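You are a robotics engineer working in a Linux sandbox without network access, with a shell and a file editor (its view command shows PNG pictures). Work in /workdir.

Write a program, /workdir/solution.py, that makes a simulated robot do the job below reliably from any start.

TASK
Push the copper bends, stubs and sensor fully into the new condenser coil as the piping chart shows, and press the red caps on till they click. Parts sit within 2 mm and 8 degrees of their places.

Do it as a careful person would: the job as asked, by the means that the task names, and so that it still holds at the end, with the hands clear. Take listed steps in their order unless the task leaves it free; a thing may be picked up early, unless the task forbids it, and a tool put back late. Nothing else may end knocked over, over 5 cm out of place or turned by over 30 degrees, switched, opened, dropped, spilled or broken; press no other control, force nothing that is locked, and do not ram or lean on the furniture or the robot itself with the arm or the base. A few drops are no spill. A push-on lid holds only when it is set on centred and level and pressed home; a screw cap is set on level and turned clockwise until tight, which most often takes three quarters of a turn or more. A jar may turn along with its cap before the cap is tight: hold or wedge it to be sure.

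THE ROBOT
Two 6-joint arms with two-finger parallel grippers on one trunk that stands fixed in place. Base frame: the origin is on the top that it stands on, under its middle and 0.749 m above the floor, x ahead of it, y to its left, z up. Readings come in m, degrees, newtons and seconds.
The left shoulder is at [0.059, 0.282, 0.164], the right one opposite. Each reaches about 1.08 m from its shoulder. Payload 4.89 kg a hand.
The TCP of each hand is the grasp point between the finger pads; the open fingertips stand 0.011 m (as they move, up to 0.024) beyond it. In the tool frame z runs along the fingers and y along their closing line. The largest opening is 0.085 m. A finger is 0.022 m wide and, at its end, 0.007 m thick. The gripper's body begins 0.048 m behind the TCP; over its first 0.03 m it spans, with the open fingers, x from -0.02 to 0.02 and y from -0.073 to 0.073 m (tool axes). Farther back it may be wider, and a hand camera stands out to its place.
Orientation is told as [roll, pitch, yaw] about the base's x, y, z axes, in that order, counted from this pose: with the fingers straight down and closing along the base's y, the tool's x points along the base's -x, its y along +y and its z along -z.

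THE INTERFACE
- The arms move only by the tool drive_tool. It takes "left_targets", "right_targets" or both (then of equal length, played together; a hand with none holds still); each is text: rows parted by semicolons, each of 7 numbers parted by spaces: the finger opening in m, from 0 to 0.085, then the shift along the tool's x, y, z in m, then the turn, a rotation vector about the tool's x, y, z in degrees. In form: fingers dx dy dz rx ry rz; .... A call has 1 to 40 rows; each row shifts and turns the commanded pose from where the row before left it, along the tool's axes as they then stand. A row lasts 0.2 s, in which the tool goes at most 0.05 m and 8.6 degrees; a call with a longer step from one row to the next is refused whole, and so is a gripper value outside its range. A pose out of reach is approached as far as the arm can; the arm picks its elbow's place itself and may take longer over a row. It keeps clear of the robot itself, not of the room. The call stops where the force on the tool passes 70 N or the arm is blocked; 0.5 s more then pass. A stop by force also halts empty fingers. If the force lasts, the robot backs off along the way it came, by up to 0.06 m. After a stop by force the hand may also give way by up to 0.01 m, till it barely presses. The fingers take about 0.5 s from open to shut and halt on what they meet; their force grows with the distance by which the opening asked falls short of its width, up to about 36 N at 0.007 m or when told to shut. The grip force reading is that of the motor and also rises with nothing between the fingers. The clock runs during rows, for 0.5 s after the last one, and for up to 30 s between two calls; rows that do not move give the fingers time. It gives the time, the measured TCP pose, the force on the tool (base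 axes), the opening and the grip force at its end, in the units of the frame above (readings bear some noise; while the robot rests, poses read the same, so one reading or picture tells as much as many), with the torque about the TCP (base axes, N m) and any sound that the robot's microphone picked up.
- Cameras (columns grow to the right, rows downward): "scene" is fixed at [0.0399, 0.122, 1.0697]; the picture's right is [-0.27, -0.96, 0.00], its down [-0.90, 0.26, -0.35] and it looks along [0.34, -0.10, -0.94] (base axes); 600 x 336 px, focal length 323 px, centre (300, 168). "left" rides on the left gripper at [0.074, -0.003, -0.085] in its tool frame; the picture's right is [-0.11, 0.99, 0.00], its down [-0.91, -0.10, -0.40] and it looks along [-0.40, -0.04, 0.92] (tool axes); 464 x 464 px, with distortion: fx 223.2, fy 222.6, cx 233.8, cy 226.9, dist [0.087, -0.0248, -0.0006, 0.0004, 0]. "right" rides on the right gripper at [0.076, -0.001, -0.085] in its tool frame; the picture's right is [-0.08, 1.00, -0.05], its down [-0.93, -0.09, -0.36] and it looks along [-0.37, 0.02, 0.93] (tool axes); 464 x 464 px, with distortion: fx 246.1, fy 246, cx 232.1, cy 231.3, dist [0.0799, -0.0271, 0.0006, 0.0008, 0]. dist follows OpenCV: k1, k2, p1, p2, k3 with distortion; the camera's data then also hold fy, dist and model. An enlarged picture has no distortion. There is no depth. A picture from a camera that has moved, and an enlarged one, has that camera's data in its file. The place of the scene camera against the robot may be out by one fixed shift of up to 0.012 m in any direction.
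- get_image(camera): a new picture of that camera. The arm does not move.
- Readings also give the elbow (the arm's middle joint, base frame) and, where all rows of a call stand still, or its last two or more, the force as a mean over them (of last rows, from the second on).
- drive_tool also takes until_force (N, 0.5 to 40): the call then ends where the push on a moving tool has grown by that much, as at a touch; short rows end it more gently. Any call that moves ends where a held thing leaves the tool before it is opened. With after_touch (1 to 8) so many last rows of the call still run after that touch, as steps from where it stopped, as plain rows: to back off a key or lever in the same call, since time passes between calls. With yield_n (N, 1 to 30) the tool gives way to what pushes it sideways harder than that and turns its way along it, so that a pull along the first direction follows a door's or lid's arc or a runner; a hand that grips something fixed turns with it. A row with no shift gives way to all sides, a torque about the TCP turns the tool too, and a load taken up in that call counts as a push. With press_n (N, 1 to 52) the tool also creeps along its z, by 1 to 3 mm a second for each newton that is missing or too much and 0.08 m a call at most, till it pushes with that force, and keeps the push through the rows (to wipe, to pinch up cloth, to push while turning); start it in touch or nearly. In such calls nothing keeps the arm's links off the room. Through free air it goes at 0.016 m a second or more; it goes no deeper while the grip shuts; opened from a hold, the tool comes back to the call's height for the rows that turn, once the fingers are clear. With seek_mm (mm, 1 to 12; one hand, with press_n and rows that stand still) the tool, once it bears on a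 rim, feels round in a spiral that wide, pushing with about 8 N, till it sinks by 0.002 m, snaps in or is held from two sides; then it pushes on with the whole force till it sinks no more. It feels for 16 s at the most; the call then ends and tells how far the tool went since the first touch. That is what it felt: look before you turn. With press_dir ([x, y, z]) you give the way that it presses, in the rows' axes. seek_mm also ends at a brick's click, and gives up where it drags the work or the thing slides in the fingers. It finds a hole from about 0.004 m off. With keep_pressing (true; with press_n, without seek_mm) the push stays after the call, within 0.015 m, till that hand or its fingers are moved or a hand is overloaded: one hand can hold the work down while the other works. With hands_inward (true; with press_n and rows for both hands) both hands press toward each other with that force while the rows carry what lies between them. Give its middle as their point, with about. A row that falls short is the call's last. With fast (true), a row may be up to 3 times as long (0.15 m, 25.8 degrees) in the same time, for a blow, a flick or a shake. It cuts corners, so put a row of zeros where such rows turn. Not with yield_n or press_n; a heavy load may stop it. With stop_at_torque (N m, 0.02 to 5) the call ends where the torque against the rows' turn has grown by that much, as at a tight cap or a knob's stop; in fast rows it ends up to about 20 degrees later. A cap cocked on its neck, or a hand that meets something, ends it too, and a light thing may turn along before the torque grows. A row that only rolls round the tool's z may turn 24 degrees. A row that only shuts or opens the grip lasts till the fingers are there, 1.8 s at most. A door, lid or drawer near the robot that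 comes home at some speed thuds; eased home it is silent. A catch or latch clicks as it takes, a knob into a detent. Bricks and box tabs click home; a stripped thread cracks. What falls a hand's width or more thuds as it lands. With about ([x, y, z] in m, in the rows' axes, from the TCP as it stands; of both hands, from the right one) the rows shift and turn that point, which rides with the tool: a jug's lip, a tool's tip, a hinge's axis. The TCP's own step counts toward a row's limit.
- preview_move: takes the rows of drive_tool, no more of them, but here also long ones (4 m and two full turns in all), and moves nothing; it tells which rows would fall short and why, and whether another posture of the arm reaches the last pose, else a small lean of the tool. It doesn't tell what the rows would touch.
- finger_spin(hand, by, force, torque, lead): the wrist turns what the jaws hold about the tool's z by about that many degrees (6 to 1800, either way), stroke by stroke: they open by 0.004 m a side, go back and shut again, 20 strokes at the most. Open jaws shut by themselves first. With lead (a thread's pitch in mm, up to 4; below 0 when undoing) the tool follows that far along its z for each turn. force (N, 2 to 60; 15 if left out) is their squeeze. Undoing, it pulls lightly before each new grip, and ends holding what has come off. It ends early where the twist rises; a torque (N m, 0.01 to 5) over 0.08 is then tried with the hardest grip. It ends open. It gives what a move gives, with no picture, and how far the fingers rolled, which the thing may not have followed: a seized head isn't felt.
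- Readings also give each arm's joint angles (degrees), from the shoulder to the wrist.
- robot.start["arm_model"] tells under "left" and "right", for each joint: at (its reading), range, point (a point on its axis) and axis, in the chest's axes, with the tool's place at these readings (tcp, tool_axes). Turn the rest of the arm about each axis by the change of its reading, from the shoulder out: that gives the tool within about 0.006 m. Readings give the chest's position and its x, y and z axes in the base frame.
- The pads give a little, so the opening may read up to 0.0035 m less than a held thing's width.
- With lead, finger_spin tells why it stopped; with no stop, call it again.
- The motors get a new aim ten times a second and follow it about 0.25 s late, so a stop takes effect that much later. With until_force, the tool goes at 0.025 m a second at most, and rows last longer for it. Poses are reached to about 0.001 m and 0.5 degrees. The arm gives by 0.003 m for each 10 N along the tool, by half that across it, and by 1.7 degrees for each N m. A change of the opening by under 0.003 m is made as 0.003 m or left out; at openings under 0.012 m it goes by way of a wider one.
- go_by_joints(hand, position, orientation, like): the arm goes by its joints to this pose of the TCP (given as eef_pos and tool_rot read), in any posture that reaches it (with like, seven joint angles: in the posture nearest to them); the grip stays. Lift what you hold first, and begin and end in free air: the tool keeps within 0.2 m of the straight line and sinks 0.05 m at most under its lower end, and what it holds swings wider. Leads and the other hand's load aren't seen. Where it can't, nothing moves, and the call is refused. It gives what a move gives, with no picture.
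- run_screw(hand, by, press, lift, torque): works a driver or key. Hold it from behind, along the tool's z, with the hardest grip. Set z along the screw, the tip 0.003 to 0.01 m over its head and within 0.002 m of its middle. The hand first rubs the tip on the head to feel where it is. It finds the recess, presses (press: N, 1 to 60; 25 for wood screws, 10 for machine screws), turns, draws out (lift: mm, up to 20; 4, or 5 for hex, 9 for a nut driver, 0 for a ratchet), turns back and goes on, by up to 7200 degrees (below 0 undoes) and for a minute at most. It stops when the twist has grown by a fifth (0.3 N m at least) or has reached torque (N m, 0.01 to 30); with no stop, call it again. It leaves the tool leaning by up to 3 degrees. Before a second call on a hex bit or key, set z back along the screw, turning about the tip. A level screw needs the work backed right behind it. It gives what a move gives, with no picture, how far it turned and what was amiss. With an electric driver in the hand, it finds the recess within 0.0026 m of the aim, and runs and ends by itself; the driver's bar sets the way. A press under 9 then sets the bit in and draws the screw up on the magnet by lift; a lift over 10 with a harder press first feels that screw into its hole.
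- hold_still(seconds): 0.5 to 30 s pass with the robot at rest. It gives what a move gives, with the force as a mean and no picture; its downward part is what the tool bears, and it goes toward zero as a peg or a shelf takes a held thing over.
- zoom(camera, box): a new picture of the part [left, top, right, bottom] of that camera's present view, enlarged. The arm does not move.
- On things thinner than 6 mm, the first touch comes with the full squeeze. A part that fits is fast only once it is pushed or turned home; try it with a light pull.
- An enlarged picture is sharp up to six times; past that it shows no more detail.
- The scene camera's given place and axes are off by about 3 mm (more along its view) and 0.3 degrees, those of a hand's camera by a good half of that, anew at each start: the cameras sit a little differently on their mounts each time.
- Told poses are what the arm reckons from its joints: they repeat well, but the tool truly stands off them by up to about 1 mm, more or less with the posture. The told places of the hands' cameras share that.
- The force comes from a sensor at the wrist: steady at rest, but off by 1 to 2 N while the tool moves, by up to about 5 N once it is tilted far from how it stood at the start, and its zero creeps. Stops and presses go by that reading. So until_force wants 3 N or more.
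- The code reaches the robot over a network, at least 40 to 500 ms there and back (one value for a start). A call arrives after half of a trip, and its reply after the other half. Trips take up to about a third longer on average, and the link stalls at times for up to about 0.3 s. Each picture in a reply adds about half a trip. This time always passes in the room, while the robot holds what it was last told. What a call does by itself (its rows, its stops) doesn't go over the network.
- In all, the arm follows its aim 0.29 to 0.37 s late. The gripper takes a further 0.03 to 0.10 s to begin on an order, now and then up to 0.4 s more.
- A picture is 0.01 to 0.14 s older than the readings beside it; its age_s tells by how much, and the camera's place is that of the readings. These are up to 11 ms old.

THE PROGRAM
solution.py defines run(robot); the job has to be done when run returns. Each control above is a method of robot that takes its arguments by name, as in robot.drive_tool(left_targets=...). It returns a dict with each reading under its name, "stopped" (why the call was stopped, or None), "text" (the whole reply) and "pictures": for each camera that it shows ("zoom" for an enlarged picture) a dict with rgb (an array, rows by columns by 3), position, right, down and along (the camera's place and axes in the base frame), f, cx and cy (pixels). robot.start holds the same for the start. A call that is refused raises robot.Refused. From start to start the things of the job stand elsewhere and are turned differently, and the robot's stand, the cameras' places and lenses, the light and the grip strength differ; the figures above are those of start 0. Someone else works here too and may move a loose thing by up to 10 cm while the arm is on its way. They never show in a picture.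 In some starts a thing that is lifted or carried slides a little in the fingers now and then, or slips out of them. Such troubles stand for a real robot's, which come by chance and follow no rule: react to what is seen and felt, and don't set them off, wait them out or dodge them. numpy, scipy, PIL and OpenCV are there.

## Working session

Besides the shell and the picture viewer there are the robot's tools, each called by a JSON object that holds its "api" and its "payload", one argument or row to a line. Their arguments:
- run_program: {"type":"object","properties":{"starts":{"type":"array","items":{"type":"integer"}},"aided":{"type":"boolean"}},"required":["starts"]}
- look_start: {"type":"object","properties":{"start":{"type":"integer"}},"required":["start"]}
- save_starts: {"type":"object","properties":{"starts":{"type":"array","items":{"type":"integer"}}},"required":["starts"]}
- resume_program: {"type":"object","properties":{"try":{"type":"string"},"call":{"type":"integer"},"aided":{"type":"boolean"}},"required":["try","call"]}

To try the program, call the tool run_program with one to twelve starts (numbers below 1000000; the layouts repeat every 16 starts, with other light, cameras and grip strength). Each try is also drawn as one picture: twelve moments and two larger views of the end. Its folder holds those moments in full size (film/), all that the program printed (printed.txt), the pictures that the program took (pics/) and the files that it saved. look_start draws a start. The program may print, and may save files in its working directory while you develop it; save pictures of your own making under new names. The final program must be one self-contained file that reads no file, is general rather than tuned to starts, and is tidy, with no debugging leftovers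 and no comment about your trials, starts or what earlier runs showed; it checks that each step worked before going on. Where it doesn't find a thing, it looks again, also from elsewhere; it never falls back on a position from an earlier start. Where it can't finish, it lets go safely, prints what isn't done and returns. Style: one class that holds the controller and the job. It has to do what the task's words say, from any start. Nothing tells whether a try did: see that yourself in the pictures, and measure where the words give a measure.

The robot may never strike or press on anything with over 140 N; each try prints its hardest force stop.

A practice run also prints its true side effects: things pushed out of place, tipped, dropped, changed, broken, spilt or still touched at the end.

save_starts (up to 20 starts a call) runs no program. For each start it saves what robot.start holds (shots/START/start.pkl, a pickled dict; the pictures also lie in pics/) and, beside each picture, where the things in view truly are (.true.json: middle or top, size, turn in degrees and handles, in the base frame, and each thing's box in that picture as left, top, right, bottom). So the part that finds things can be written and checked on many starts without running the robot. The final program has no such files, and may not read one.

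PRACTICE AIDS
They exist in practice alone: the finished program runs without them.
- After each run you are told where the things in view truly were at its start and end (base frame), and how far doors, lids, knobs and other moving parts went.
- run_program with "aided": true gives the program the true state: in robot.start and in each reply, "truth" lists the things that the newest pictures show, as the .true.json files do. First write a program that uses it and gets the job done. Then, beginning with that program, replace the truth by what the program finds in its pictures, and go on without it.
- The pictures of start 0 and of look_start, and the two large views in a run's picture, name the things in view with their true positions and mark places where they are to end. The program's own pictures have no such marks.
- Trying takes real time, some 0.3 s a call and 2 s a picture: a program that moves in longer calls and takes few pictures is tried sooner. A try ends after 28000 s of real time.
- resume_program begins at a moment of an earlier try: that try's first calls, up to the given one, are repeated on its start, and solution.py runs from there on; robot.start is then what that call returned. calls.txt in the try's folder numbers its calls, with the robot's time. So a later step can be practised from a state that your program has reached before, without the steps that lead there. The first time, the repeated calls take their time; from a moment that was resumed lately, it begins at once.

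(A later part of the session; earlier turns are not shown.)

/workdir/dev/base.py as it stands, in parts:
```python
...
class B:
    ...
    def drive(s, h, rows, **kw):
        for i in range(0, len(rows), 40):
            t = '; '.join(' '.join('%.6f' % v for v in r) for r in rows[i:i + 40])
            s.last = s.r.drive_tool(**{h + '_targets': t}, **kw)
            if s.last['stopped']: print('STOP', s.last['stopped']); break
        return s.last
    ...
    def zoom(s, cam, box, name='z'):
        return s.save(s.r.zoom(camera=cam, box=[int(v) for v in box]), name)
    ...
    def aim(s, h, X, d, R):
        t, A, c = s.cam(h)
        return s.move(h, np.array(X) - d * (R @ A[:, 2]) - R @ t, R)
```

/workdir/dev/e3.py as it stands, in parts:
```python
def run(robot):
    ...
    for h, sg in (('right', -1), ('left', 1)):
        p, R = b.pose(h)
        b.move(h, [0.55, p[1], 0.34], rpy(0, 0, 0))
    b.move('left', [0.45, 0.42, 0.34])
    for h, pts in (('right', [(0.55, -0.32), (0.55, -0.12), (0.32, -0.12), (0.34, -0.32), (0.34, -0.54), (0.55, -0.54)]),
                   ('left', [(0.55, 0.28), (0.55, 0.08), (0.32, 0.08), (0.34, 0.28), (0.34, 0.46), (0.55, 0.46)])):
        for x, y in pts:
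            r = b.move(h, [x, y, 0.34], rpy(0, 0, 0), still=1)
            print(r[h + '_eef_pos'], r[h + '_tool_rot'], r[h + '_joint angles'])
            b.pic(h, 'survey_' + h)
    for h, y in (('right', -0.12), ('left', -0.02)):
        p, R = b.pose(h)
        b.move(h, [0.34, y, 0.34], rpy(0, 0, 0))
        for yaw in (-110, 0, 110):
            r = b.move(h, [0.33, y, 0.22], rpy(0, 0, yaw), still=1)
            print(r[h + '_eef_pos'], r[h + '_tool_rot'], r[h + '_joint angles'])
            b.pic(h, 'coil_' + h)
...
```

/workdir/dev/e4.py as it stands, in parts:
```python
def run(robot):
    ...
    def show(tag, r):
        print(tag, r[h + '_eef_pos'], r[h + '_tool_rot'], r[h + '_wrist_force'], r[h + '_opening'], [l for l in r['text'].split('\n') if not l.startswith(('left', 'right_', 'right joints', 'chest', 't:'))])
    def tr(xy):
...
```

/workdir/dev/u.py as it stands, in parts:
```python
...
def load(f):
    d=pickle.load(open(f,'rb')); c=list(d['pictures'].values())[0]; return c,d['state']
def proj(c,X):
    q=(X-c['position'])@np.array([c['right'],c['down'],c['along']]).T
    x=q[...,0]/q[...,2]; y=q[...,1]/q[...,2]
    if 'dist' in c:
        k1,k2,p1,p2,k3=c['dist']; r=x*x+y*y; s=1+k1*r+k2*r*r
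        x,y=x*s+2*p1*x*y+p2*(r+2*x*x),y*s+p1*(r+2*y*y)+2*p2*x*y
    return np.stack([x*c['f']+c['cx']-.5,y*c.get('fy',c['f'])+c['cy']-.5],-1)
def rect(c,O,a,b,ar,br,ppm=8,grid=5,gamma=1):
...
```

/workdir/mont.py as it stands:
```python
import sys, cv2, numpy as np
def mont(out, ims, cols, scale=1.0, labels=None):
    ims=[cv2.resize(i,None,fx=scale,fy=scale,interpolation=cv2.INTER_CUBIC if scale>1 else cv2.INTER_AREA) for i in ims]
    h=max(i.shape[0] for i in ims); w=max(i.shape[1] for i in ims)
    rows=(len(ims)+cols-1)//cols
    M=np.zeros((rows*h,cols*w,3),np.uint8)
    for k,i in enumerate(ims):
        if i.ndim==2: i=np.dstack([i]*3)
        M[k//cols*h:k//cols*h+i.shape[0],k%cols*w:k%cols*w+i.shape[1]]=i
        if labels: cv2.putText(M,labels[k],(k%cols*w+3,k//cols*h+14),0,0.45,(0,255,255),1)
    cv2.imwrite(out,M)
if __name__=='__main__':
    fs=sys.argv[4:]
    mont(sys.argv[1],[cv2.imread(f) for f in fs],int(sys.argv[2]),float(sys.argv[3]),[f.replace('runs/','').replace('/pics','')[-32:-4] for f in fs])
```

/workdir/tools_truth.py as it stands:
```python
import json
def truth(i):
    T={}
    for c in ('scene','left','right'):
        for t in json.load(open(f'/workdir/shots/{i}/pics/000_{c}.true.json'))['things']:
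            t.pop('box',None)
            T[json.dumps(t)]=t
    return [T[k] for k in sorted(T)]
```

View /workdir/pics/m.png

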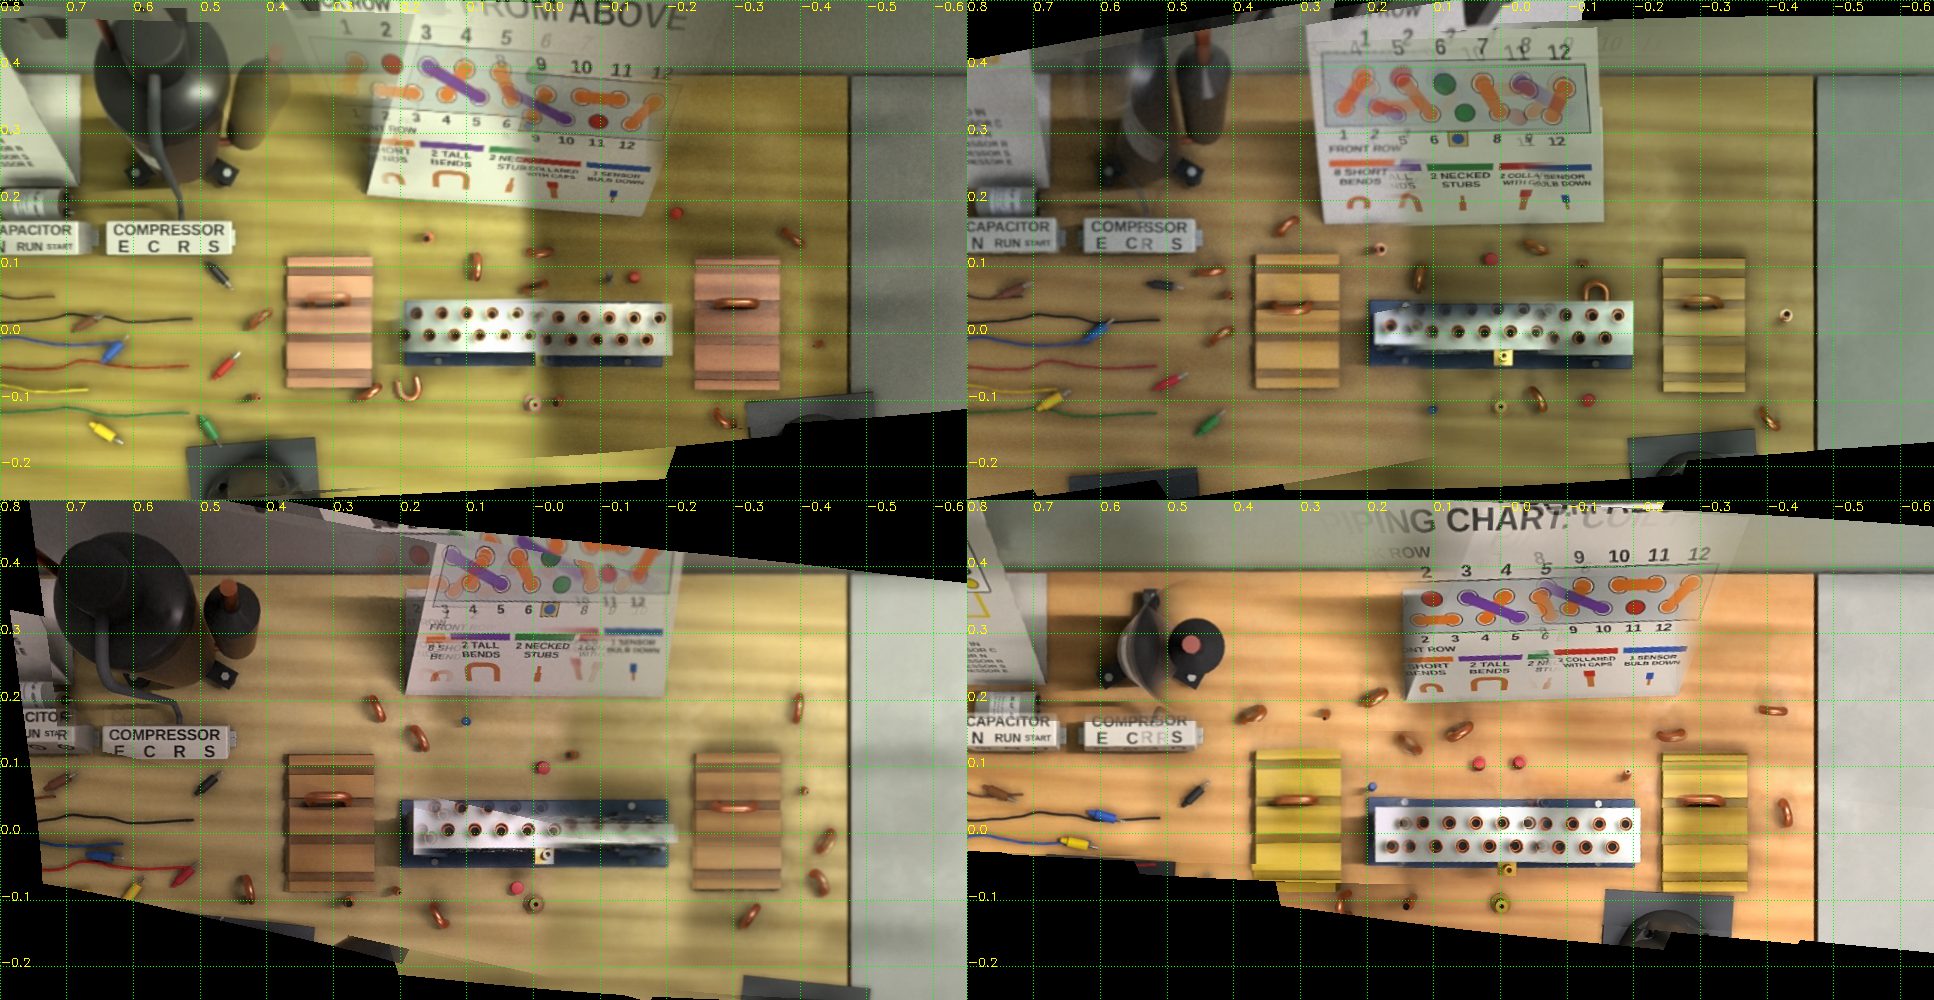

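```bash
cd /workdir; export OMP_NUM_THREADS=1; python3 - <<'E'
import sys; sys.path.insert(0,'dev')
from u import *
c,_=load(glob.glob('runs/007_start30/*chartz*')[0])
BL=np.array([0.4241,-0.0054,-0.003]);BR=np.array([0.4579,-0.4119,-0.003])
ey=(BL-BR)/np.linalg.norm(BL-BR); ex=np.cross(ey,[0,0,1]); up=ex*.5+np.array([0,0,.866])
a=rect(c,(BL+BR)/2,-ey,-up,(-220,220),(-310,10),2.2,10)
ims=[a]
for s in (8,6,4):
    c=pickle.load(open(f'shots/{s}/start.pkl','rb'))['pictures']['scene']
    ims.append(rect(c,[0,0,0],[1,0,0],[0,0,-1],(-160,160),(-280,40),1.1,20,.7))
for s in (3,9,14):
    c=pickle.load(open(f'shots/{s}/start.pkl','rb'))['pictures']['scene']
    ims.append(rect(c,[0,0,0.12],[0,-1,0],[-1,0,0],(-160,160),(-200,120),1.1,20,.7))
mont('pics/m2.png',ims[1:],3); mont('pics/m.png',[a,cv2.imread('pics/m2.png')],2)
E
```

```text
(no output)
```

View /workdir/pics/m.png

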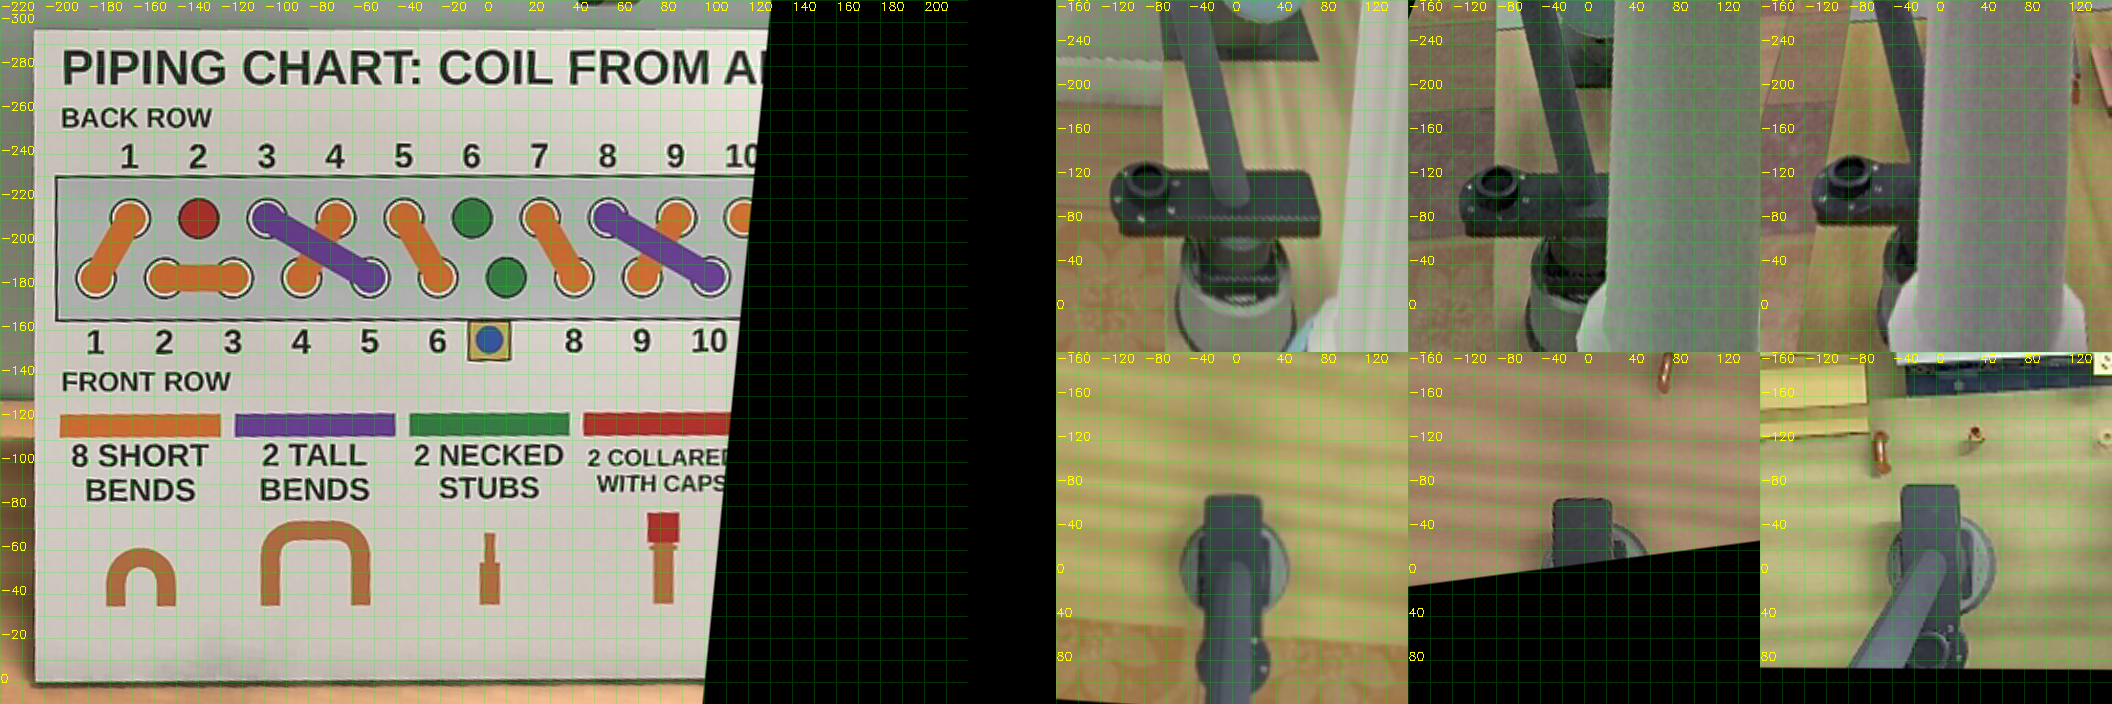

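```bash
cd /workdir; cat > dev/main.py <<'E'
"""Fits the bends, stubs, sensor and caps into the condenser coil as its piping chart shows.

The coil's tube ends locate the work and calibrate the hand cameras. Each part is found by its
outline, gripped where the arm has room, measured in the fingers by the other hand's camera, led
into its place by touch, and pressed home with the shut fingertips.

Poses are 4 x 4 matrices, lengths are in metres and angles in degrees. The coil's frame lies on the
bench under its middle, x towards the back row. A part's frame lies at its foot, z up.
"""
import heapq
import itertools
import math
from functools import lru_cache
from types import SimpleNamespace

import cv2
import numpy as np
from numpy.linalg import inv, norm
from scipy.optimize import least_squares, minimize
from scipy.spatial import cKDTree
from scipy.spatial.transform import Rotation

SIDE = {"left": 1.0, "right": -1.0}
OTHER = {"left": "right", "right": "left"}
DOWN = np.diag([-1.0, 1.0, -1.0, 1.0])
MIRROR = {"left": np.diag([1.0, -1.0, 1.0, 1.0]), "right": np.eye(4)}

# The right arm; the left one is its mirror image.
SHOULDER = np.array([0.06, -0.42, 0.164])
UPPER_ARM, FOREARM, WRIST_SIDE, WRIST, TOOL = 0.425, 0.392, 0.134, 0.1, 0.242
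JOINT_RANGE = np.array([[-130, -75, 18, -58, 20, -169], [130, 105, 160, 266, 160, 169]])
WIDE = 0.085

# The work at nominal size; the measured pitch of the coil scales it.
PITCH, TUBE, RIM_RADIUS, RIM_HEIGHT = 0.031, 0.006, 0.0082, 0.095
HOLES = np.array([[(row - 0.5) * PITCH * 0.75 ** 0.5, (5.75 - row / 2 - i) * PITCH, RIM_HEIGHT]
                  for row in (0, 1) for i in range(12)])
WELL = np.array([-0.042, 0.0, 0.092])
HEIGHT = {"short": 0.0365, "tall": 0.0525, "necked": 0.044, "collared": 0.05, "sensor": 0.0415,
          "cap": 0.017}
DEPTH = {"short": 0.009, "tall": 0.009, "necked": 0.009, "collared": 0.009, "sensor": 0.02,
         "cap": 0.012}
SPAN = {"short": PITCH, "tall": PITCH * 3 ** 0.5}
PROFILE_MM = {
    "necked": [(0, 5.2), (1, 6), (25, 6), (30, 3.15), (44, 3.15)],
    "collared": [(0, 5.2), (1, 6), (35.5, 6), (36, 8.2), (37, 8.2), (38, 6), (50, 6)],
    "sensor": [(0, 2.3), (1, 2.85), (21, 2.85), (21.1, 5.7), (38.5, 5.7), (41.5, 3.8)],
    "cap": [(0, 9), (16, 9), (17, 8.2)],
}
# Grips: turns about the part's axis, width, height of the fingertips' edge on the part, half
# width of a shoulder that the edge has to clear, and cost.
ALL_ROUND = tuple(range(0, 360, 15))
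GRIPS = {
    "short": [((0, 180), 0.012, 0.0235, 0, 0), ((90, 270), 0.043, 0.006, 0, 2)],
    "tall": [((0, 180), 0.012, 0.0405, 0, 0), ((90, 270), 0.066, 0.019, 0, 2)],
    "necked": [(ALL_ROUND, 0.0063, 0.032, 0.001, 0)],
    "collared": [(ALL_ROUND, 0.012, 0.039, 0.005, 0)],
    "sensor": [(ALL_ROUND, 0.0114, 0.028, 0, 0)],
    "cap": [(ALL_ROUND, 0.018, 0.005, 0, 0)],
}
COLOUR = {"sensor": "blue", "cap": "red"}
NAME = {"short": "short bend", "tall": "tall bend", "necked": "necked stub",
        "collared": "collared stub", "sensor": "sensor", "cap": "cap"}
STAGES = (("short",), ("tall",), ("necked", "collared"), ("sensor",), ("cap",))

# Boxes (low and high corner) to keep out of: the coil, and the bench's fixed equipment round it.
COIL_TOP = [((-0.0335, -0.193, 0.077), (0.0335, 0.193, 0.081)),
            ((-0.022, -0.187, 0.08), (0.022, 0.187, RIM_HEIGHT)),
            ((-0.052, -0.012, 0.069), (-0.033, 0.012, 0.073)),
            ((-0.048, -0.006, 0.07), (-0.036, 0.006, 0.092))]
COIL_FOOT = [((-0.032, -0.19, 0), (0.032, 0.19, 0.078)),
             ((-0.05, -0.203, 0), (0.05, 0.203, 0.008)),
             ((-0.039, 0.127, 0), (0.039, 0.169, 0.048)),
             ((-0.039, -0.169, 0), (0.039, -0.127, 0.048))]
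LOW_FIXTURES = [((-0.09, 0.24, 0), (0.122, 0.372, 0.018)),
                ((-0.09, -0.372, 0), (0.122, -0.24, 0.018)),
                ((-0.12, -0.013, 0), (-0.094, 0.013, 0.02))]
TALL_FIXTURES = [((0.38, -2, 0), (0.6, 2, 2)),
                 ((0.108, 0.445, 0), (0.172, 1.5, 0.066)),
                 ((0.24, 0.41, 0), (0.305, 0.475, 0.245)),
                 ((0.2, 0.455, 0), (0.345, 0.6, 0.285)),
                 ((0.15, 0.5, 0), (0.22, 0.57, 0.265)),
                 ((0.17, 0.665, 0), (0.4, 1.5, 0.275))]

PRESS_FORCE = 50.0
SEATED_WITHIN = 0.0012


def pose(shift=(0, 0, 0), turn=(0, 0, 0)):
    """A pose from a shift and a rotation vector."""
    frame = np.eye(4)
    frame[:3, :3] = cv2.Rodrigues(np.radians(np.asarray(turn, float)))[0]
    frame[:3, 3] = shift
    return frame


def turn_of(frame):
    return Rotation.from_matrix(frame[:3, :3]).as_rotvec(degrees=True)


def raised(frame, height):
    return pose((0, 0, height)) @ frame


def downward(position, yaw=0.0, pitch=0.0):
    """A tool pose with the fingers down, pitched about their closing line."""
    return pose(position, (0, 0, yaw)) @ pose(turn=(0, pitch, 0)) @ DOWN


def apply(frame, points):
    return np.asarray(points) @ frame[:3, :3].T + frame[:3, 3]


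def unit(vectors):
    return vectors / np.maximum(norm(vectors, axis=-1, keepdims=True), 1e-12)


def grid(*axes):
    return np.stack(np.meshgrid(*axes, indexing="ij"), -1).squeeze()


def boxes(corners, radius=0.0):
    """Solids, one a row: three axes, middle, half sizes and the radius of a skin round the box."""
    low, high = np.array(corners, float).transpose(1, 0, 2)
    return np.c_[np.tile(np.eye(3).ravel(), (len(low), 1)), (low + high) / 2, abs(high - low) / 2,
                 np.full(len(low), radius)]


def rod(start, end, radius, half_width=0.0):
    """A round-ended solid between two points, which may be widened along x."""
    start, end = np.asarray(start, float), np.asarray(end, float)
    z = unit(end - start)
    y = unit(np.array([0, z[2], -z[1]])) if abs(z[0]) < 0.9999 else np.array([0.0, 1.0, 0.0])
    x = [y[1] * z[2] - y[2] * z[1], y[2] * z[0], -y[1] * z[0]]
    sizes = [half_width, 0, norm(end - start) / 2, radius]
    return np.concatenate([x, y, z, (start + end) / 2, sizes])[None]


def moved(frame, solids):
    axes = solids[:, :9].reshape(-1, 3, 3) @ frame[:3, :3].T
    return np.hstack([axes.reshape(-1, 9), apply(frame, solids[:, 9:12]), solids[:, 12:]])


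def distances(points, solids):
    """How far each point is from the nearest solid; below zero inside it."""
    axes = solids[:, :9].reshape(-1, 3, 3).transpose(1, 0, 2)
    local = axes @ points.T - (axes * solids[:, 9:12]).sum(2)[..., None]
    beyond = abs(local) - solids[:, 12:15].T[..., None]
    outside = np.sqrt((np.maximum(beyond, 0) ** 2).sum(0)) + np.minimum(beyond.max(0), 0)
    return (outside - solids[:, 15:]).min(0)


def crossed(eye, rays, solids):
    """Which rays from the eye meet one of the solids."""
    hit = np.zeros(rays.shape[:-1], bool)
    for solid in solids:
        axes, half = solid[:9].reshape(3, 3), solid[12:15] + solid[15]
        slope = 1 / (axes @ rays.reshape(-1, 3).T + 1e-12)
        middle, spread = (axes @ (solid[9:12] - eye))[:, None] * slope, half[:, None] * abs(slope)
        enter, leave = (middle - spread).max(0), (middle + spread).min(0)
        hit |= ((enter < leave) & (enter > 0)).reshape(hit.shape)
    return hit


def balls(solids):
    """Spheres (x, y, z, radius) that stand for the solids in tests of clearance."""
    found = []
    for solid in solids:
        step = max(1.3 * solid[15], 0.007)
        ticks = [np.linspace(-half, half, math.ceil(2 * half / step) + 1) for half in solid[12:15]]
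        points = grid(*ticks).reshape(-1, 3) @ solid[:9].reshape(3, 3) + solid[9:12]
        found.append(np.c_[points, np.full(len(points), solid[15])])
    return np.vstack(found)


def fingertip(gap):
    """How far the fingertips stand beyond the TCP at this opening."""
    return math.sqrt(0.057 ** 2 - (gap / 2 - 0.0057) ** 2) - 0.0328


def finger_solids(gap):
    tip, y = fingertip(gap), gap / 2
    one = boxes([((-0.011, y, tip - 0.037), (0.011, y + 0.007, tip)),
                 ((-0.0075, y + 0.007, tip - 0.04), (0.0075, y + 0.0135, tip - 0.0065))])
    return np.vstack([one, moved(MIRROR["left"], one)])


@lru_cache(None)
def hand_solids(gap):
    """The gripper in the tool frame; the last solid is its camera."""
    tip, y = fingertip(gap), gap / 2
    knuckle = (0, 0.057 + 0.14 * gap, -0.063 - 0.3 * gap)
    links = np.vstack([rod((0, y + 0.007, tip - 0.044), (0, 0.013, -0.078), 0.007, 0.0125),
                       rod((0, y + 0.025, tip - 0.049), knuckle, 0.008, 0.008)])
    return np.vstack([finger_solids(gap), links, moved(MIRROR["left"], links),
                      boxes([((-0.003, -0.026, -0.1), (0.003, 0.026, -0.066))], 0.018),
                      rod((0, 0, -0.125), (0, 0, -0.265), 0.046),
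                      boxes([((-0.047, -0.008, -0.115), (-0.04, 0.008, -0.092))], 0.016),
                      rod((0.05, 0, -0.115), (0.082, 0, -0.099), 0.027)])


@lru_cache(None)
def hand_balls(gap):
    return balls(hand_solids(gap))


def joints_for(hand, tool):
    """The joint angles that give this tool pose with the elbow up, or None."""
    tool = MIRROR[hand] @ tool @ MIRROR[hand]
    x, y, z = tool[:3, 3] - TOOL * tool[:3, 2] - SHOULDER
    if math.hypot(x, y) < WRIST_SIDE + 0.025:
        return None
    pan = math.atan2(y, x) - math.asin(WRIST_SIDE / math.hypot(x, y))
    local = pose(turn=(0, 0, -math.degrees(pan))) @ tool @ DOWN
    dip = math.atan2(local[0, 2], local[2, 2])
    out = math.sqrt(x * x + y * y - WRIST_SIDE ** 2) - WRIST * math.cos(dip)
    up = z + WRIST * math.sin(dip)
    cosine = (out * out + up * up - UPPER_ARM ** 2 - FOREARM ** 2) / (2 * UPPER_ARM * FOREARM)
    if max(abs(cosine), abs(local[1, 2])) >= 1:
        return None
    elbow = math.acos(cosine)
    lift = math.atan2(out, up) - math.atan2(FOREARM * math.sin(elbow), UPPER_ARM + FOREARM * cosine)
    joints = np.degrees([pan, lift, elbow, lift + elbow - dip, math.acos(-local[1, 2]),
                         -math.atan2(local[1, 0], local[1, 1])])
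    return joints if ((joints > JOINT_RANGE[0]) & (joints < JOINT_RANGE[1])).all() else None


def arm_frames(hand, joints):
    """The frames of the shoulder, elbow, wrist and tool."""
    pan, lift, bend, dip, roll, spin = joints
    shoulder = MIRROR[hand] @ pose(SHOULDER, (0, 0, pan)) @ pose(turn=(0, lift, 0))
    elbow = shoulder @ pose((0, 0, UPPER_ARM), (0, bend, 0))
    wrist = elbow @ pose((0, WRIST_SIDE, FOREARM), (0, -dip, 0))
    tool = wrist @ pose((WRIST, 0, 0), (90 - roll, 0, 0)) @ DOWN @ pose((0, 0, TOOL), (0, 0, spin))
    return shoulder, elbow, wrist, tool @ MIRROR[hand]


@lru_cache(None)
def link_solids():
    """The upper arm, forearm and wrist, each in its own frame."""
    return (np.vstack([rod((0, 0, 0), (0, 0.16, 0), 0.066),
                       rod((0, 0.138, 0), (0, 0.138, UPPER_ARM), 0.06),
                       rod((0, 0, UPPER_ARM), (0, 0.16, UPPER_ARM), 0.066)]),
            rod((0, 0.007, 0), (0, 0.007, FOREARM), 0.05),
            np.vstack([rod((0, -0.155, 0), (0, 0, 0), 0.05),
                       rod((-0.025, 0, 0), (WRIST, 0, 0), 0.05)]))


@lru_cache(None)
def link_balls():
    return [balls(solids) for solids in link_solids()]


@lru_cache(None)
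def shape(kind, scale):
    """A part as a run of rings, as points all over its skin, and as solids."""
    if kind in SPAN:
        arc, half, radius = np.linspace(0, np.pi / 2, 7), SPAN[kind] / 2, PITCH / 2
        leg = HEIGHT[kind] - TUBE - radius
        x = np.r_[-half, -half, radius - half - radius * np.cos(arc)]
        z, lean = np.r_[0, 0.001, leg + radius * np.sin(arc)], np.r_[0, 0, arc]
        x, z, lean = np.r_[x, -x[::-1]], np.r_[z, z[::-1]], np.r_[lean, np.pi - lean[::-1]]
        radii = np.where(z > 0, TUBE, 0.0052)
        knots = np.c_[x, 0 * x, np.maximum(z, TUBE)][[0, 3, 6, 11, 14, 17]] * scale
        solids = np.vstack([rod(a, b, TUBE + 0.001) for a, b in zip(knots, knots[1:])])
    else:
        z, radii = np.array(PROFILE_MM[kind]).T / 1000
        x = lean = 0 * z
        core = radii.max() - 0.005
        solids = boxes([((-core, -core, 0.005), (core, core, z[-1] * scale - 0.005))], 0.005)
    around = np.linspace(0, 2 * np.pi, 24, endpoint=False)[:, None]
    across = np.c_[np.cos(lean), 0 * lean, -np.sin(lean)][:, None]
    spokes = np.cos(around) * across + np.sin(around) * [0, 1, 0]
    rings = (np.c_[x, 0 * x, z][:, None] + radii[:, None, None] * spokes) * scale
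    skin = [np.linspace(a, b, int(norm(a - b, axis=1).max() / 0.0008) + 2)
            for a, b in zip(rings, rings[1:])]
    return SimpleNamespace(rings=rings, skin=np.vstack(skin).reshape(-1, 3), solids=solids,
                           middle=np.array([0, 0, HEIGHT[kind] * scale / 2]))


def project(view, points, camera=None):
    """The pixels at which a view shows these points."""
    camera = view.camera if camera is None else camera
    local = (points - camera[:3, 3]) @ camera[:3, :3]
    flat = local[..., :2] / np.maximum(local[..., 2:], 1e-3)
    r2 = np.minimum((flat * flat).sum(-1, keepdims=True), 2.5)
    return flat * (1 + view.dist[0] * r2 + view.dist[1] * r2 * r2) * view.focal + view.centre


def rays_of(view, pixels):
    flat = bent = (pixels - view.centre) / view.focal
    for _ in range(4):
        r2 = np.minimum((flat * flat).sum(-1, keepdims=True), 2.5)
        flat = bent / (1 + view.dist[0] * r2 + view.dist[1] * r2 * r2)
    return flat @ view.camera[:3, :2].T + view.camera[:3, 2]


def pixels_per_metre(view, point):
    return view.focal[0] / max((point - view.camera[:3, 3]) @ view.camera[:3, 2], 0.05)


def sample(image, pixels):
    """The image's values at these pixels; zero outside it."""
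    where = pixels.reshape(len(pixels), -1, 2).astype(np.float32)
    values = cv2.remap(image, where, None, cv2.INTER_LINEAR)
    return values.reshape(pixels.shape[:-1] + image.shape[2:])


def blurred(image, sigma):
    return cv2.GaussianBlur(image.astype(np.float32), (0, 0), sigma)


def ramp(values, low, high):
    return np.clip((values - low) / (high - low), 0, 1).astype(np.float32)


def silhouette(rings, border):
    """The mask of a run of projected rings, and where its first pixel lies."""
    corner = np.floor(rings.min((0, 1))) - border
    mask = np.zeros((np.ceil(rings.max((0, 1))) - corner + border + 1).astype(int)[::-1], np.uint8)
    fine = np.round((rings - corner) * 16).astype(np.int32)
    for i in range(len(fine) - 1):
        cv2.fillConvexPoly(mask, cv2.convexHull(fine[i:i + 2].reshape(-1, 2)), 1, shift=4)
    return mask, corner


class CoilFitter:
    """Drives both arms and does the job. A step that does not work raises RuntimeError."""

    def __init__(self, robot):
        self.robot = robot
        self.state = robot.start
        self.aim = {hand: self.tool(hand) for hand in SIDE}
        self.gap = dict.fromkeys(SIDE, WIDE)
        self.trim = {hand: np.eye(4) for hand in SIDE}
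        self.mount = {hand: inv(self.tool(hand)) @ self.camera_of(robot.start["pictures"][hand])
                      for hand in SIDE}
        self.coil = {}
        self.work = np.eye(4)
        self.chart = None
        self.scale = 1.0
        self.slots = []
        self.parts = []
        self.held = None
        self.worker = "right"
        self.surveys = 0
        self.clicked = False

    # ------------------------------------------------------------------ room to move

    def shape(self, kind):
        return shape(kind, self.scale)

    def screens(self):
        """What stands high enough to hide a part, apart from the arms."""
        solids = [boxes([((-0.11, -0.028, 0), (0.078, 0.028, 0.105)),
                         ((-0.055, -0.055, 0), (0.055, 0.055, 0.07))]),
                  rod((0, 0, 0.1), (-0.15, 0, 0.8), 0.025)]
        solids += [rod((0.06, y, 0.0), (0.06, y, 0.17), 0.068) for y in (-0.42, 0.42)]
        if self.coil:
            solids += [moved(self.work, boxes(np.array(COIL_TOP) * self.scale)),
                       moved(self.work, boxes(TALL_FIXTURES))]
        else:
            solids.append(boxes([((0.56, -2, 0), (1, 2, 2)), ((0.35, -2, 0), (1, 2, 0.29))]))
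        if self.chart is not None:
            solids.append(moved(self.chart, boxes([((-0.003, -0.216, 0), (0.006, 0.216, 0.31))])))
        elif self.coil:
            solids.append(moved(self.work, boxes([((0.17, -0.4, 0), (0.4, 0.4, 0.12)),
                                                  ((0.22, -0.4, 0), (0.4, 0.4, 0.28))])))
        solids += [moved(self.work @ slot.pose, self.shape(slot.kind).solids)
                   for slot in self.slots if slot.filled]
        return np.vstack(solids)

    def obstacles(self, but=None):
        solids = [self.screens(), boxes([((-0.04, y - 0.1, 0), (0.162, y + 0.1, 0.004))
                                         for y in (-0.42, 0.42)])]
        if self.coil:
            solids += [moved(self.work, boxes(np.array(COIL_FOOT) * self.scale)),
                       moved(self.work, boxes(LOW_FIXTURES))]
        solids += [moved(part.pose, self.shape(part.kind).solids)
                   for part in self.parts if part is not but]
        return np.vstack(solids)

    def arm_solids(self, hand):
        """The whole arm as it stands now; the last solid is its camera."""
        frames = arm_frames(hand, np.delete(self.state[hand + "_joint angles"], 2))
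        return np.vstack([moved(frame, link) for frame, link in zip(frames, link_solids())]
                         + [moved(self.tool(hand), hand_solids(self.gap[hand]))])

    def clearance(self, hand, tool, gap, solids, floor=0.001, load=None):
        """The arm's least distance from the solids and itself; -1 where it cannot be at all."""
        joints = joints_for(hand, tool)
        if joints is None:
            return -1.0
        spheres = hand_balls(gap) if load is None else np.vstack([hand_balls(gap), load])
        points = apply(tool, spheres[:, :3])
        if (points[:, 2] - spheres[:, 3]).min() < self.work[2, 3] + floor:
            return -1.0
        shoulder, elbow, wrist, _ = arm_frames(hand, joints)
        with_upper = np.vstack([solids, moved(shoulder, link_solids()[0])])
        with_fore = np.vstack([with_upper, moved(elbow, link_solids()[1])])
        bench = boxes([((-1, -2, -1), (2, 2, self.work[2, 3]))])
        least = (distances(points, with_fore) - spheres[:, 3]).min()
        for frame, link, others in ((elbow, link_balls()[1], solids),
                                    (wrist, link_balls()[2], np.vstack([with_upper, bench]))):
            least = min(least, (distances(apply(frame, link[:, :3]), others) - link[:, 3]).min())
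        return least

    def load(self, hand):
        """What the hand carries, as spheres in the tool frame."""
        if self.held is None or hand != self.worker:
            return None
        return balls(moved(self.held.pose, self.shape(self.held.kind).solids))

    @staticmethod
    def sweep(hand, start, end):
        """Tool poses, a row apart, along the straight way between two sets of joint angles."""
        probe = [arm_frames(hand, joints)[3] for joints in np.linspace(start, end, 7)]
        steps = [inv(a) @ b for a, b in zip(probe, probe[1:])]
        rows = 6 * max(max(norm(step[:3, 3]) / 0.043, norm(turn_of(step)) / 7.8) for step in steps)
        return [arm_frames(hand, joints)[3] for joints in np.linspace(start, end, int(rows) + 2)[1:]]

    @staticmethod
    def effort(start, end):
        return norm((end - start) * [1.3, 1.2, 1.0, 0.5, 0.8, 0.6]) / 100

    def route(self, hand, goal, solids):
        """The shortest clear way to the goal through a set of raised poses, or None."""
        start, gap, load = self.aim[hand], self.gap[hand], self.load(hand)
        ends = [(end, self.clearance(hand, end, gap, solids, load=load)) for end in (start, goal)]
        if joints_for(hand, start) is None or ends[1][1] <= 0:
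            return None

        def clear(tool):
            need = min(0.8 * room + 0.15 * norm(tool[:3, 3] - end[:3, 3]) for end, room in ends)
            return self.clearance(hand, tool, gap, solids, 0.02, load) > min(need, 0.025)

        stops = [raised(end, height) for end in (start, goal) for height in (0.06, 0.13, 0.22)]
        stops += [pose(np.array([x, y * SIDE[hand], 0.36]) - end[:3, 3]) @ end
                  for x, y in ((0.38, 0.2), (0.4, 0.5)) for end in (start, goal, DOWN)]
        nodes = [joints_for(hand, tool) for tool in [start, goal] + stops]
        nodes = [joints for joints in nodes if joints is not None]
        ways, queue = {}, [(0.0, 0.0, 0, 0)]
        while queue and 1 not in ways:
            _, cost, node, before = heapq.heappop(queue)
            if node in ways:
                continue
            leg = self.sweep(hand, nodes[before], nodes[node]) if node else []
            if all(map(clear, leg)):
                ways[node] = ways.get(before, []) + leg
                for after, joints in enumerate(nodes):
                    total = cost + self.effort(nodes[node], joints) + 0.03
                    heapq.heappush(queue, (total + self.effort(joints, nodes[1]), total, after, node))
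        return ways.get(1)

    # ------------------------------------------------------------------ moving

    def tool(self, hand):
        frame = pose(self.state[hand + "_eef_pos"])
        frame[:3, :3] = Rotation.from_euler("xyz", self.state[hand + "_tool_rot"], True).as_matrix()
        return frame @ DOWN

    def drive(self, hand, rows, **options):
        """Plays rows of shifts and turns; tells whether the call was stopped."""
        text = "; ".join(" ".join(f"{v:.6f}" for v in (self.gap[hand], *row)) for row in rows)
        try:
            self.state = self.robot.drive_tool(**{hand + "_targets": text}, **options)
        except self.robot.Refused as refusal:
            raise RuntimeError(f"a move was refused: {refusal}") from refusal
        heard = str(self.state.get("heard", ""))
        self.clicked |= "snap" in heard or "click" in heard
        return bool(self.state["stopped"])

    def follow(self, hand, way, step=0.048, **options):
        """Moves in straight lines through the poses; tells whether it got to the last."""
        poses = [self.aim[hand]]
        for goal in way:
            start, change = poses[-1], inv(poses[-1]) @ goal
            shift, turn = change[:3, 3], turn_of(change)
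            count = int(max(norm(shift) / step, norm(turn) / 8.4)) + 1
            poses += [start @ pose(shift * i / count, turn * i / count) for i in range(1, count + 1)]
        steps = [inv(a) @ b for a, b in zip(poses, poses[1:])]
        rows = [(*change[:3, 3], *turn_of(change)) for change in steps]
        stopped = any(self.drive(hand, rows[i:i + 40], **options) for i in range(0, len(rows), 40))
        miss = inv(poses[-1]) @ self.tool(hand)
        share = 1.0 if stopped else 0.0 if options else 0.3
        arrived = not stopped and norm(miss[:3, 3]) < 0.004 and norm(turn_of(miss)) < 2
        share = share if arrived or options else 1.0
        self.aim[hand] = poses[-1] @ pose(share * miss[:3, 3], share * turn_of(miss))
        return arrived

    def go(self, hand, *way, **options):
        if not self.follow(hand, way, **options):
            raise RuntimeError(f"the {hand} hand was held up")

    def travel(self, hand, goal, onward=()):
        """Goes round all obstacles. Parks the other arm if it is in the way, here or onward."""
        other = self.arm_solids(OTHER[hand])
        other[:, 15] += 0.025
        way = None
        if all(self.clearance(hand, tool, WIDE, other, -1) >= self.clearance(
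                hand, tool, WIDE, other[:1], -1) or self.clearance(hand, tool, WIDE, other, -1) > 0.01
               for tool in (goal, *onward)):
            way = self.route(hand, goal, np.vstack([self.obstacles(), other]))
        if way is None:
            self.park(OTHER[hand])
            way = self.route(hand, goal, np.vstack([self.obstacles(), self.arm_solids(OTHER[hand])]))
        if way is None:
            raise RuntimeError(f"the {hand} hand has no clear way")
        self.go(hand, *way)

    def park(self, hand):
        goal = downward((0.37, 0.6 * SIDE[hand], 0.38), -30 * SIDE[hand])
        if norm(self.aim[hand] - goal) > 0.05:
            way = self.route(hand, goal, np.vstack([self.obstacles(), self.arm_solids(OTHER[hand])]))
            if way is None:
                raise RuntimeError(f"the {hand} hand cannot get out of the way")
            self.go(hand, *way)

    def set_gap(self, hand, gap):
        gap = round(min(gap, WIDE), 3)
        if gap != self.gap[hand]:
            self.gap[hand] = gap
            self.drive(hand, np.zeros((2, 6)))

    def press(self, hand, force, rows=6, **options):
        """Pushes straight down with this force; gives the height that the tool came to."""
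        way = [float(v) for v in -self.aim[hand][2, :3]]
        self.drive(hand, np.zeros((rows, 6)), press_n=force, press_dir=way, **options)
        self.aim[hand] = self.tool(hand)
        return self.aim[hand][2, 3]

    def feel_down(self, hand, goal, force):
        """Creeps to the goal or until it meets something; gives the height left to go."""
        self.follow(hand, [goal], 0.0012, until_force=force)
        return self.tool(hand)[2, 3] - goal[2, 3]

    def easiest(self, hand, choices, gap, room, test=None):
        """Of (cost, pose) choices, the cheapest to get to that leaves this much room."""
        now, solids, ranked = joints_for(hand, self.aim[hand]), self.obstacles(), []
        for cost, tool in choices:
            joints = joints_for(hand, tool)
            if joints is not None and now is not None:
                ranked.append((cost + self.effort(now, joints), tool))
        for _, tool in sorted(ranked, key=lambda choice: choice[0]):
            if self.clearance(hand, tool, gap, solids) > room and (test is None or test(tool)):
                return tool
        raise RuntimeError(f"the {hand} hand has no room there")

    # ------------------------------------------------------------------ taking pictures

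    @staticmethod
    def camera_of(picture):
        frame = pose(picture["position"])
        axes = np.array([picture["right"], picture["down"], picture["along"]]).T
        frame[:3, :3] = Rotation.from_matrix(axes).as_matrix()
        return frame

    def view_of(self, hand, picture):
        return SimpleNamespace(
            rgb=np.asarray(picture["rgb"]), camera=self.camera_of(picture) @ self.trim[hand],
            focal=np.array([picture["f"], picture.get("fy", picture["f"])]),
            centre=np.array([picture["cx"], picture["cy"]]) - 0.5, dist=picture.get("dist", (0, 0)))

    def look(self, hand, point=None, radius=0.06):
        """A picture by the hand's camera, whole or enlarged round a point."""
        if point is None:
            return self.view_of(hand, self.robot.get_image(camera=hand)["pictures"][hand])
        lens = self.view_of(hand, self.robot.start["pictures"][hand])
        lens.camera, size = self.tool(hand) @ self.mount[hand], np.array(lens.rgb.shape[1::-1])
        half = int(np.clip(radius * pixels_per_metre(lens, point), size.min() / 12 + 1, size.min() / 2))
        middle = np.clip(project(lens, point), half, size - half).astype(int)
        box = [int(v) for v in (*(middle - half), *(middle + half))]
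        return self.view_of(hand, self.robot.zoom(camera=hand, box=box)["pictures"]["zoom"])

    @staticmethod
    def mark_colours(view, point):
        """Adds maps of where the view shows copper, red and blue things about as far off as point."""
        detail = pixels_per_metre(view, point)
        log = np.log(blurred(view.rgb, 0.7 if detail < 1500 else 1.2) + 8)
        view.warmth, yellow = log[..., 0] - log[..., 1], log[..., 1] - log[..., 2]
        window = np.ones((int(0.012 * detail) * 2 + 1,) * 2, np.uint8)
        ground = cv2.morphologyEx(cv2.medianBlur(view.warmth, 5), cv2.MORPH_OPEN, window)
        wood = (view.warmth > 0) & (view.warmth + yellow > 0.45) & (view.warmth - ground < 0.1)
        ground = np.maximum(ground, np.percentile(ground[wood], 30) if wood.mean() > 0.1 else 0.15)
        warm, red = ramp(view.warmth - ground, 0.07, 0.19), ramp(view.warmth - 1.5 * yellow, 0.1, 0.4)
        view.masks = {"copper": warm * (1 - red), "red": warm * red,
                      "blue": ramp(-view.warmth - yellow, 0.1, 0.5)}
        view.light = log.mean(2)

    def look_down(self, hand, point, radius=None):
        """A picture of the bench, with its colours and what is hidden in it marked."""
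        view = self.look(hand) if radius is None else self.look(hand, point, radius)
        self.mark_colours(view, point)
        height, width = view.warmth.shape
        pixels = grid(np.arange(1.5, height, 4), np.arange(1.5, width, 4))[..., ::-1]
        own = self.arm_solids(hand)[:-1]
        own[:, 15] += 0.002
        solids = np.vstack([self.screens(), own, self.arm_solids(OTHER[hand])])
        hidden = crossed(view.camera[:3, 3], rays_of(view, pixels), solids)
        view.seen = ramp(cv2.resize(1 - hidden.astype(np.float32), (width, height)), 0.5, 1)
        plate = moved(self.work, boxes(np.array(COIL_FOOT[1:]) * self.scale, 0.002))
        plate = crossed(view.camera[:3, 3], rays_of(view, pixels), plate).astype(np.float32)
        plate = cv2.resize(plate, (width, height)) > 0
        tint = blurred(view.rgb[..., 2], 1) - blurred(view.rgb[..., 0], 1)
        paint = tint[plate & (view.masks["blue"] * view.seen > 0.5)]
        if len(paint):
            view.masks["blue"][plate] *= ramp(tint[plate] / np.median(paint), 1.4, 1.8)
        return view

    def vantage(self, hand, point, earlier):
        """A tool pose with a free, slanting view of the point from a new side."""
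        choices, solids = [], self.screens()
        for yaw, pitch, right, down in itertools.product(range(0, 360, 30), (0, -15, 20),
                                                         (-0.4, 0, 0.4), (-0.4, -0.1)):
            tool = downward((0, 0, 0), yaw, pitch)
            camera = tool @ self.mount[hand]
            sight = camera[:3, :3] @ unit(np.array([right, down, 1]))
            apart = min([math.degrees(math.acos(min(sight @ unit(point - view.camera[:3, 3]), 1)))
                         for view in earlier] + [55])
            cost = abs(math.degrees(math.acos(-sight[2])) - 35) / 15 + (55 - apart) / 8
            choices += [(cost + abs(pitch) / 60 + 10 * far, pose(point - far * sight - camera[:3, 3]) @ tool)
                        for far in (0.25, 0.32, 0.42)]
        around = point + grid((-0.004, 0.004), (-0.004, 0.004), (-0.015, 0.025)).reshape(-1, 3)

        def free(tool):
            eye = (tool @ self.mount[hand])[:3, 3]
            upper_arm = moved(arm_frames(hand, joints_for(hand, tool))[0], link_solids()[0])
            return not crossed(eye, around - eye, np.vstack([solids, upper_arm])).any()

        return self.easiest(hand, choices, self.gap[hand], 0.025, free)

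    # ------------------------------------------------------------------ the coil and its chart

    @staticmethod
    def spot_coil(view):
        """x, y, z, yaw and scale of the coil from the pattern of its tube ends, or None."""
        plane = grid(np.arange(0.08, 0.65, 0.0015), np.arange(-0.4, 0.4, 0.0015) + view.camera[1, 3],
                     RIM_HEIGHT)
        log = np.log(blurred(view.rgb, 0.8) + 8)
        warmth = sample(log[..., 0] - log[..., 1], project(view, plane))
        spots = blurred(warmth, 4.5) - blurred(warmth, 8)
        spots = plane[(spots == cv2.dilate(spots, np.ones((13, 13)))) & (spots > 0.015)][:, :2]
        tree, spots, holes = cKDTree(spots), spots @ [1, 1j], HOLES[:, :2] @ [1, 1j]
        best = (np.inf, np.zeros(24, bool), None)
        for first, second in itertools.permutations(spots, 2):
            factor = (second - first) / (holes[10] - holes[1])
            if 0.88 < abs(factor) < 1.12 and factor.real > 0:
                laid = first + factor * (holes - holes[1])
                miss, match = tree.query(np.c_[laid.real, laid.imag])
                if np.minimum(miss, 0.008).sum() < best[0]:
                    best = (np.minimum(miss, 0.008).sum(), miss < 0.006, spots[match])
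        _, good, matched = best
        if good.sum() < 23:
            return None
        factor, middle = np.polyfit(holes[good], matched[good], 1)
        return np.array([middle.real, middle.imag, RIM_HEIGHT, np.angle(factor, True), abs(factor)])

    @staticmethod
    def rim_points(coil, radius):
        """Points round all the rims, and their outward directions."""
        around = np.linspace(0, 2 * np.pi, 20, endpoint=False)
        spokes = np.tile(np.c_[np.cos(around), np.sin(around), 0 * around], (24, 1))
        frame = pose(coil[:3], (0, 0, coil[3]))
        points = (np.repeat(HOLES * [1, 1, 0], 20, 0) + radius * spokes) * coil[4]
        return apply(frame, points), spokes @ frame[:3, :3].T

    def rim_edges(self, view, camera, coil, radius, reach):
        """Where the view shows rims against the end plate: their numbers, pixels and normals."""
        points, spokes = self.rim_points(coil, radius)
        slant = (camera[:3, 3] - points) / (camera[2, 3] - coil[2])
        pixels = project(view, points, camera)
        inside = ((pixels > 10) & (pixels < np.array(view.rgb.shape[1::-1]) - 10)).all(1)
        offsets = np.linspace(-reach, reach, 41)
        lines = project(view, points[:, None] + spokes[:, None] * offsets[:, None], camera)
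        colours = sample(blurred(view.rgb, 0.8), lines)
        fall = -np.gradient(colours[..., 0] - colours[..., 2], axis=1) * np.exp(-(offsets / reach) ** 2 / 2)
        peak = fall.argmax(1)
        use = inside & ((slant * spokes).sum(1) < 0.08) & (norm(slant, axis=1) < 1.25)
        if use.sum() < 20:
            raise RuntimeError("the coil is out of view")
        use = np.flatnonzero(use & (peak % 40 > 0) & (fall.max(1) > 0.4 * np.median(fall.max(1)[use])))
        along = unit(project(view, points + np.cross([0, 0, 1e-3], spokes), camera) - pixels)
        return use, lines[use, peak[use]], along[use, ::-1] * [1, -1]

    def fit_coil(self, views, coil, rim_height=None):
        """Fits the coil, and the camera's error on its mount, to the rims in several views."""
        prior = np.r_[coil, RIM_RADIUS, np.zeros(6)]
        spread = np.r_[0.02, 0.02, 0.01, 3, 0.03, 0.0002, [0.002] * 3, [0.2] * 3]
        values = prior.copy()
        if rim_height is not None:
            prior[2], spread[2] = rim_height, 0.0001

        def misses(trial, edges):
            points = self.rim_points(trial, trial[5])[0]
            trim = pose(trial[6:9], trial[9:])
            off = [((found - project(view, points[use], view.camera @ trim)) * normals).sum(1)
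                   for view, (use, found, normals) in zip(views, edges)]
            return np.r_[0.3 * np.arcsinh(np.concatenate(off) / 0.5), (trial - prior) / spread]

        for reach in (0.005, 0.004, 0.003, 0.002, 0.0012, 0.0012):
            trim = pose(values[6:9], values[9:])
            edges = [self.rim_edges(view, view.camera @ trim, values, values[5], reach) for view in views]
            result = least_squares(misses, values, x_scale=spread, args=(edges,), max_nfev=12)
            values = result.x
        if np.median(abs(result.fun)) > 0.3:
            raise RuntimeError("the coil's tube ends do not fit the pictures")
        return values[:5], pose(values[6:9], values[9:])

    def place_coil(self, hand, coil):
        self.scale = float(coil[4])
        self.work = self.coil[hand] = pose(coil[:3] - [0, 0, RIM_HEIGHT * coil[4]], (0, 0, coil[3]))

    def find_coil(self):
        for hand, x, y in (("right", 0.33, -0.08), ("right", 0.36, -0.2), ("left", 0.33, 0.05),
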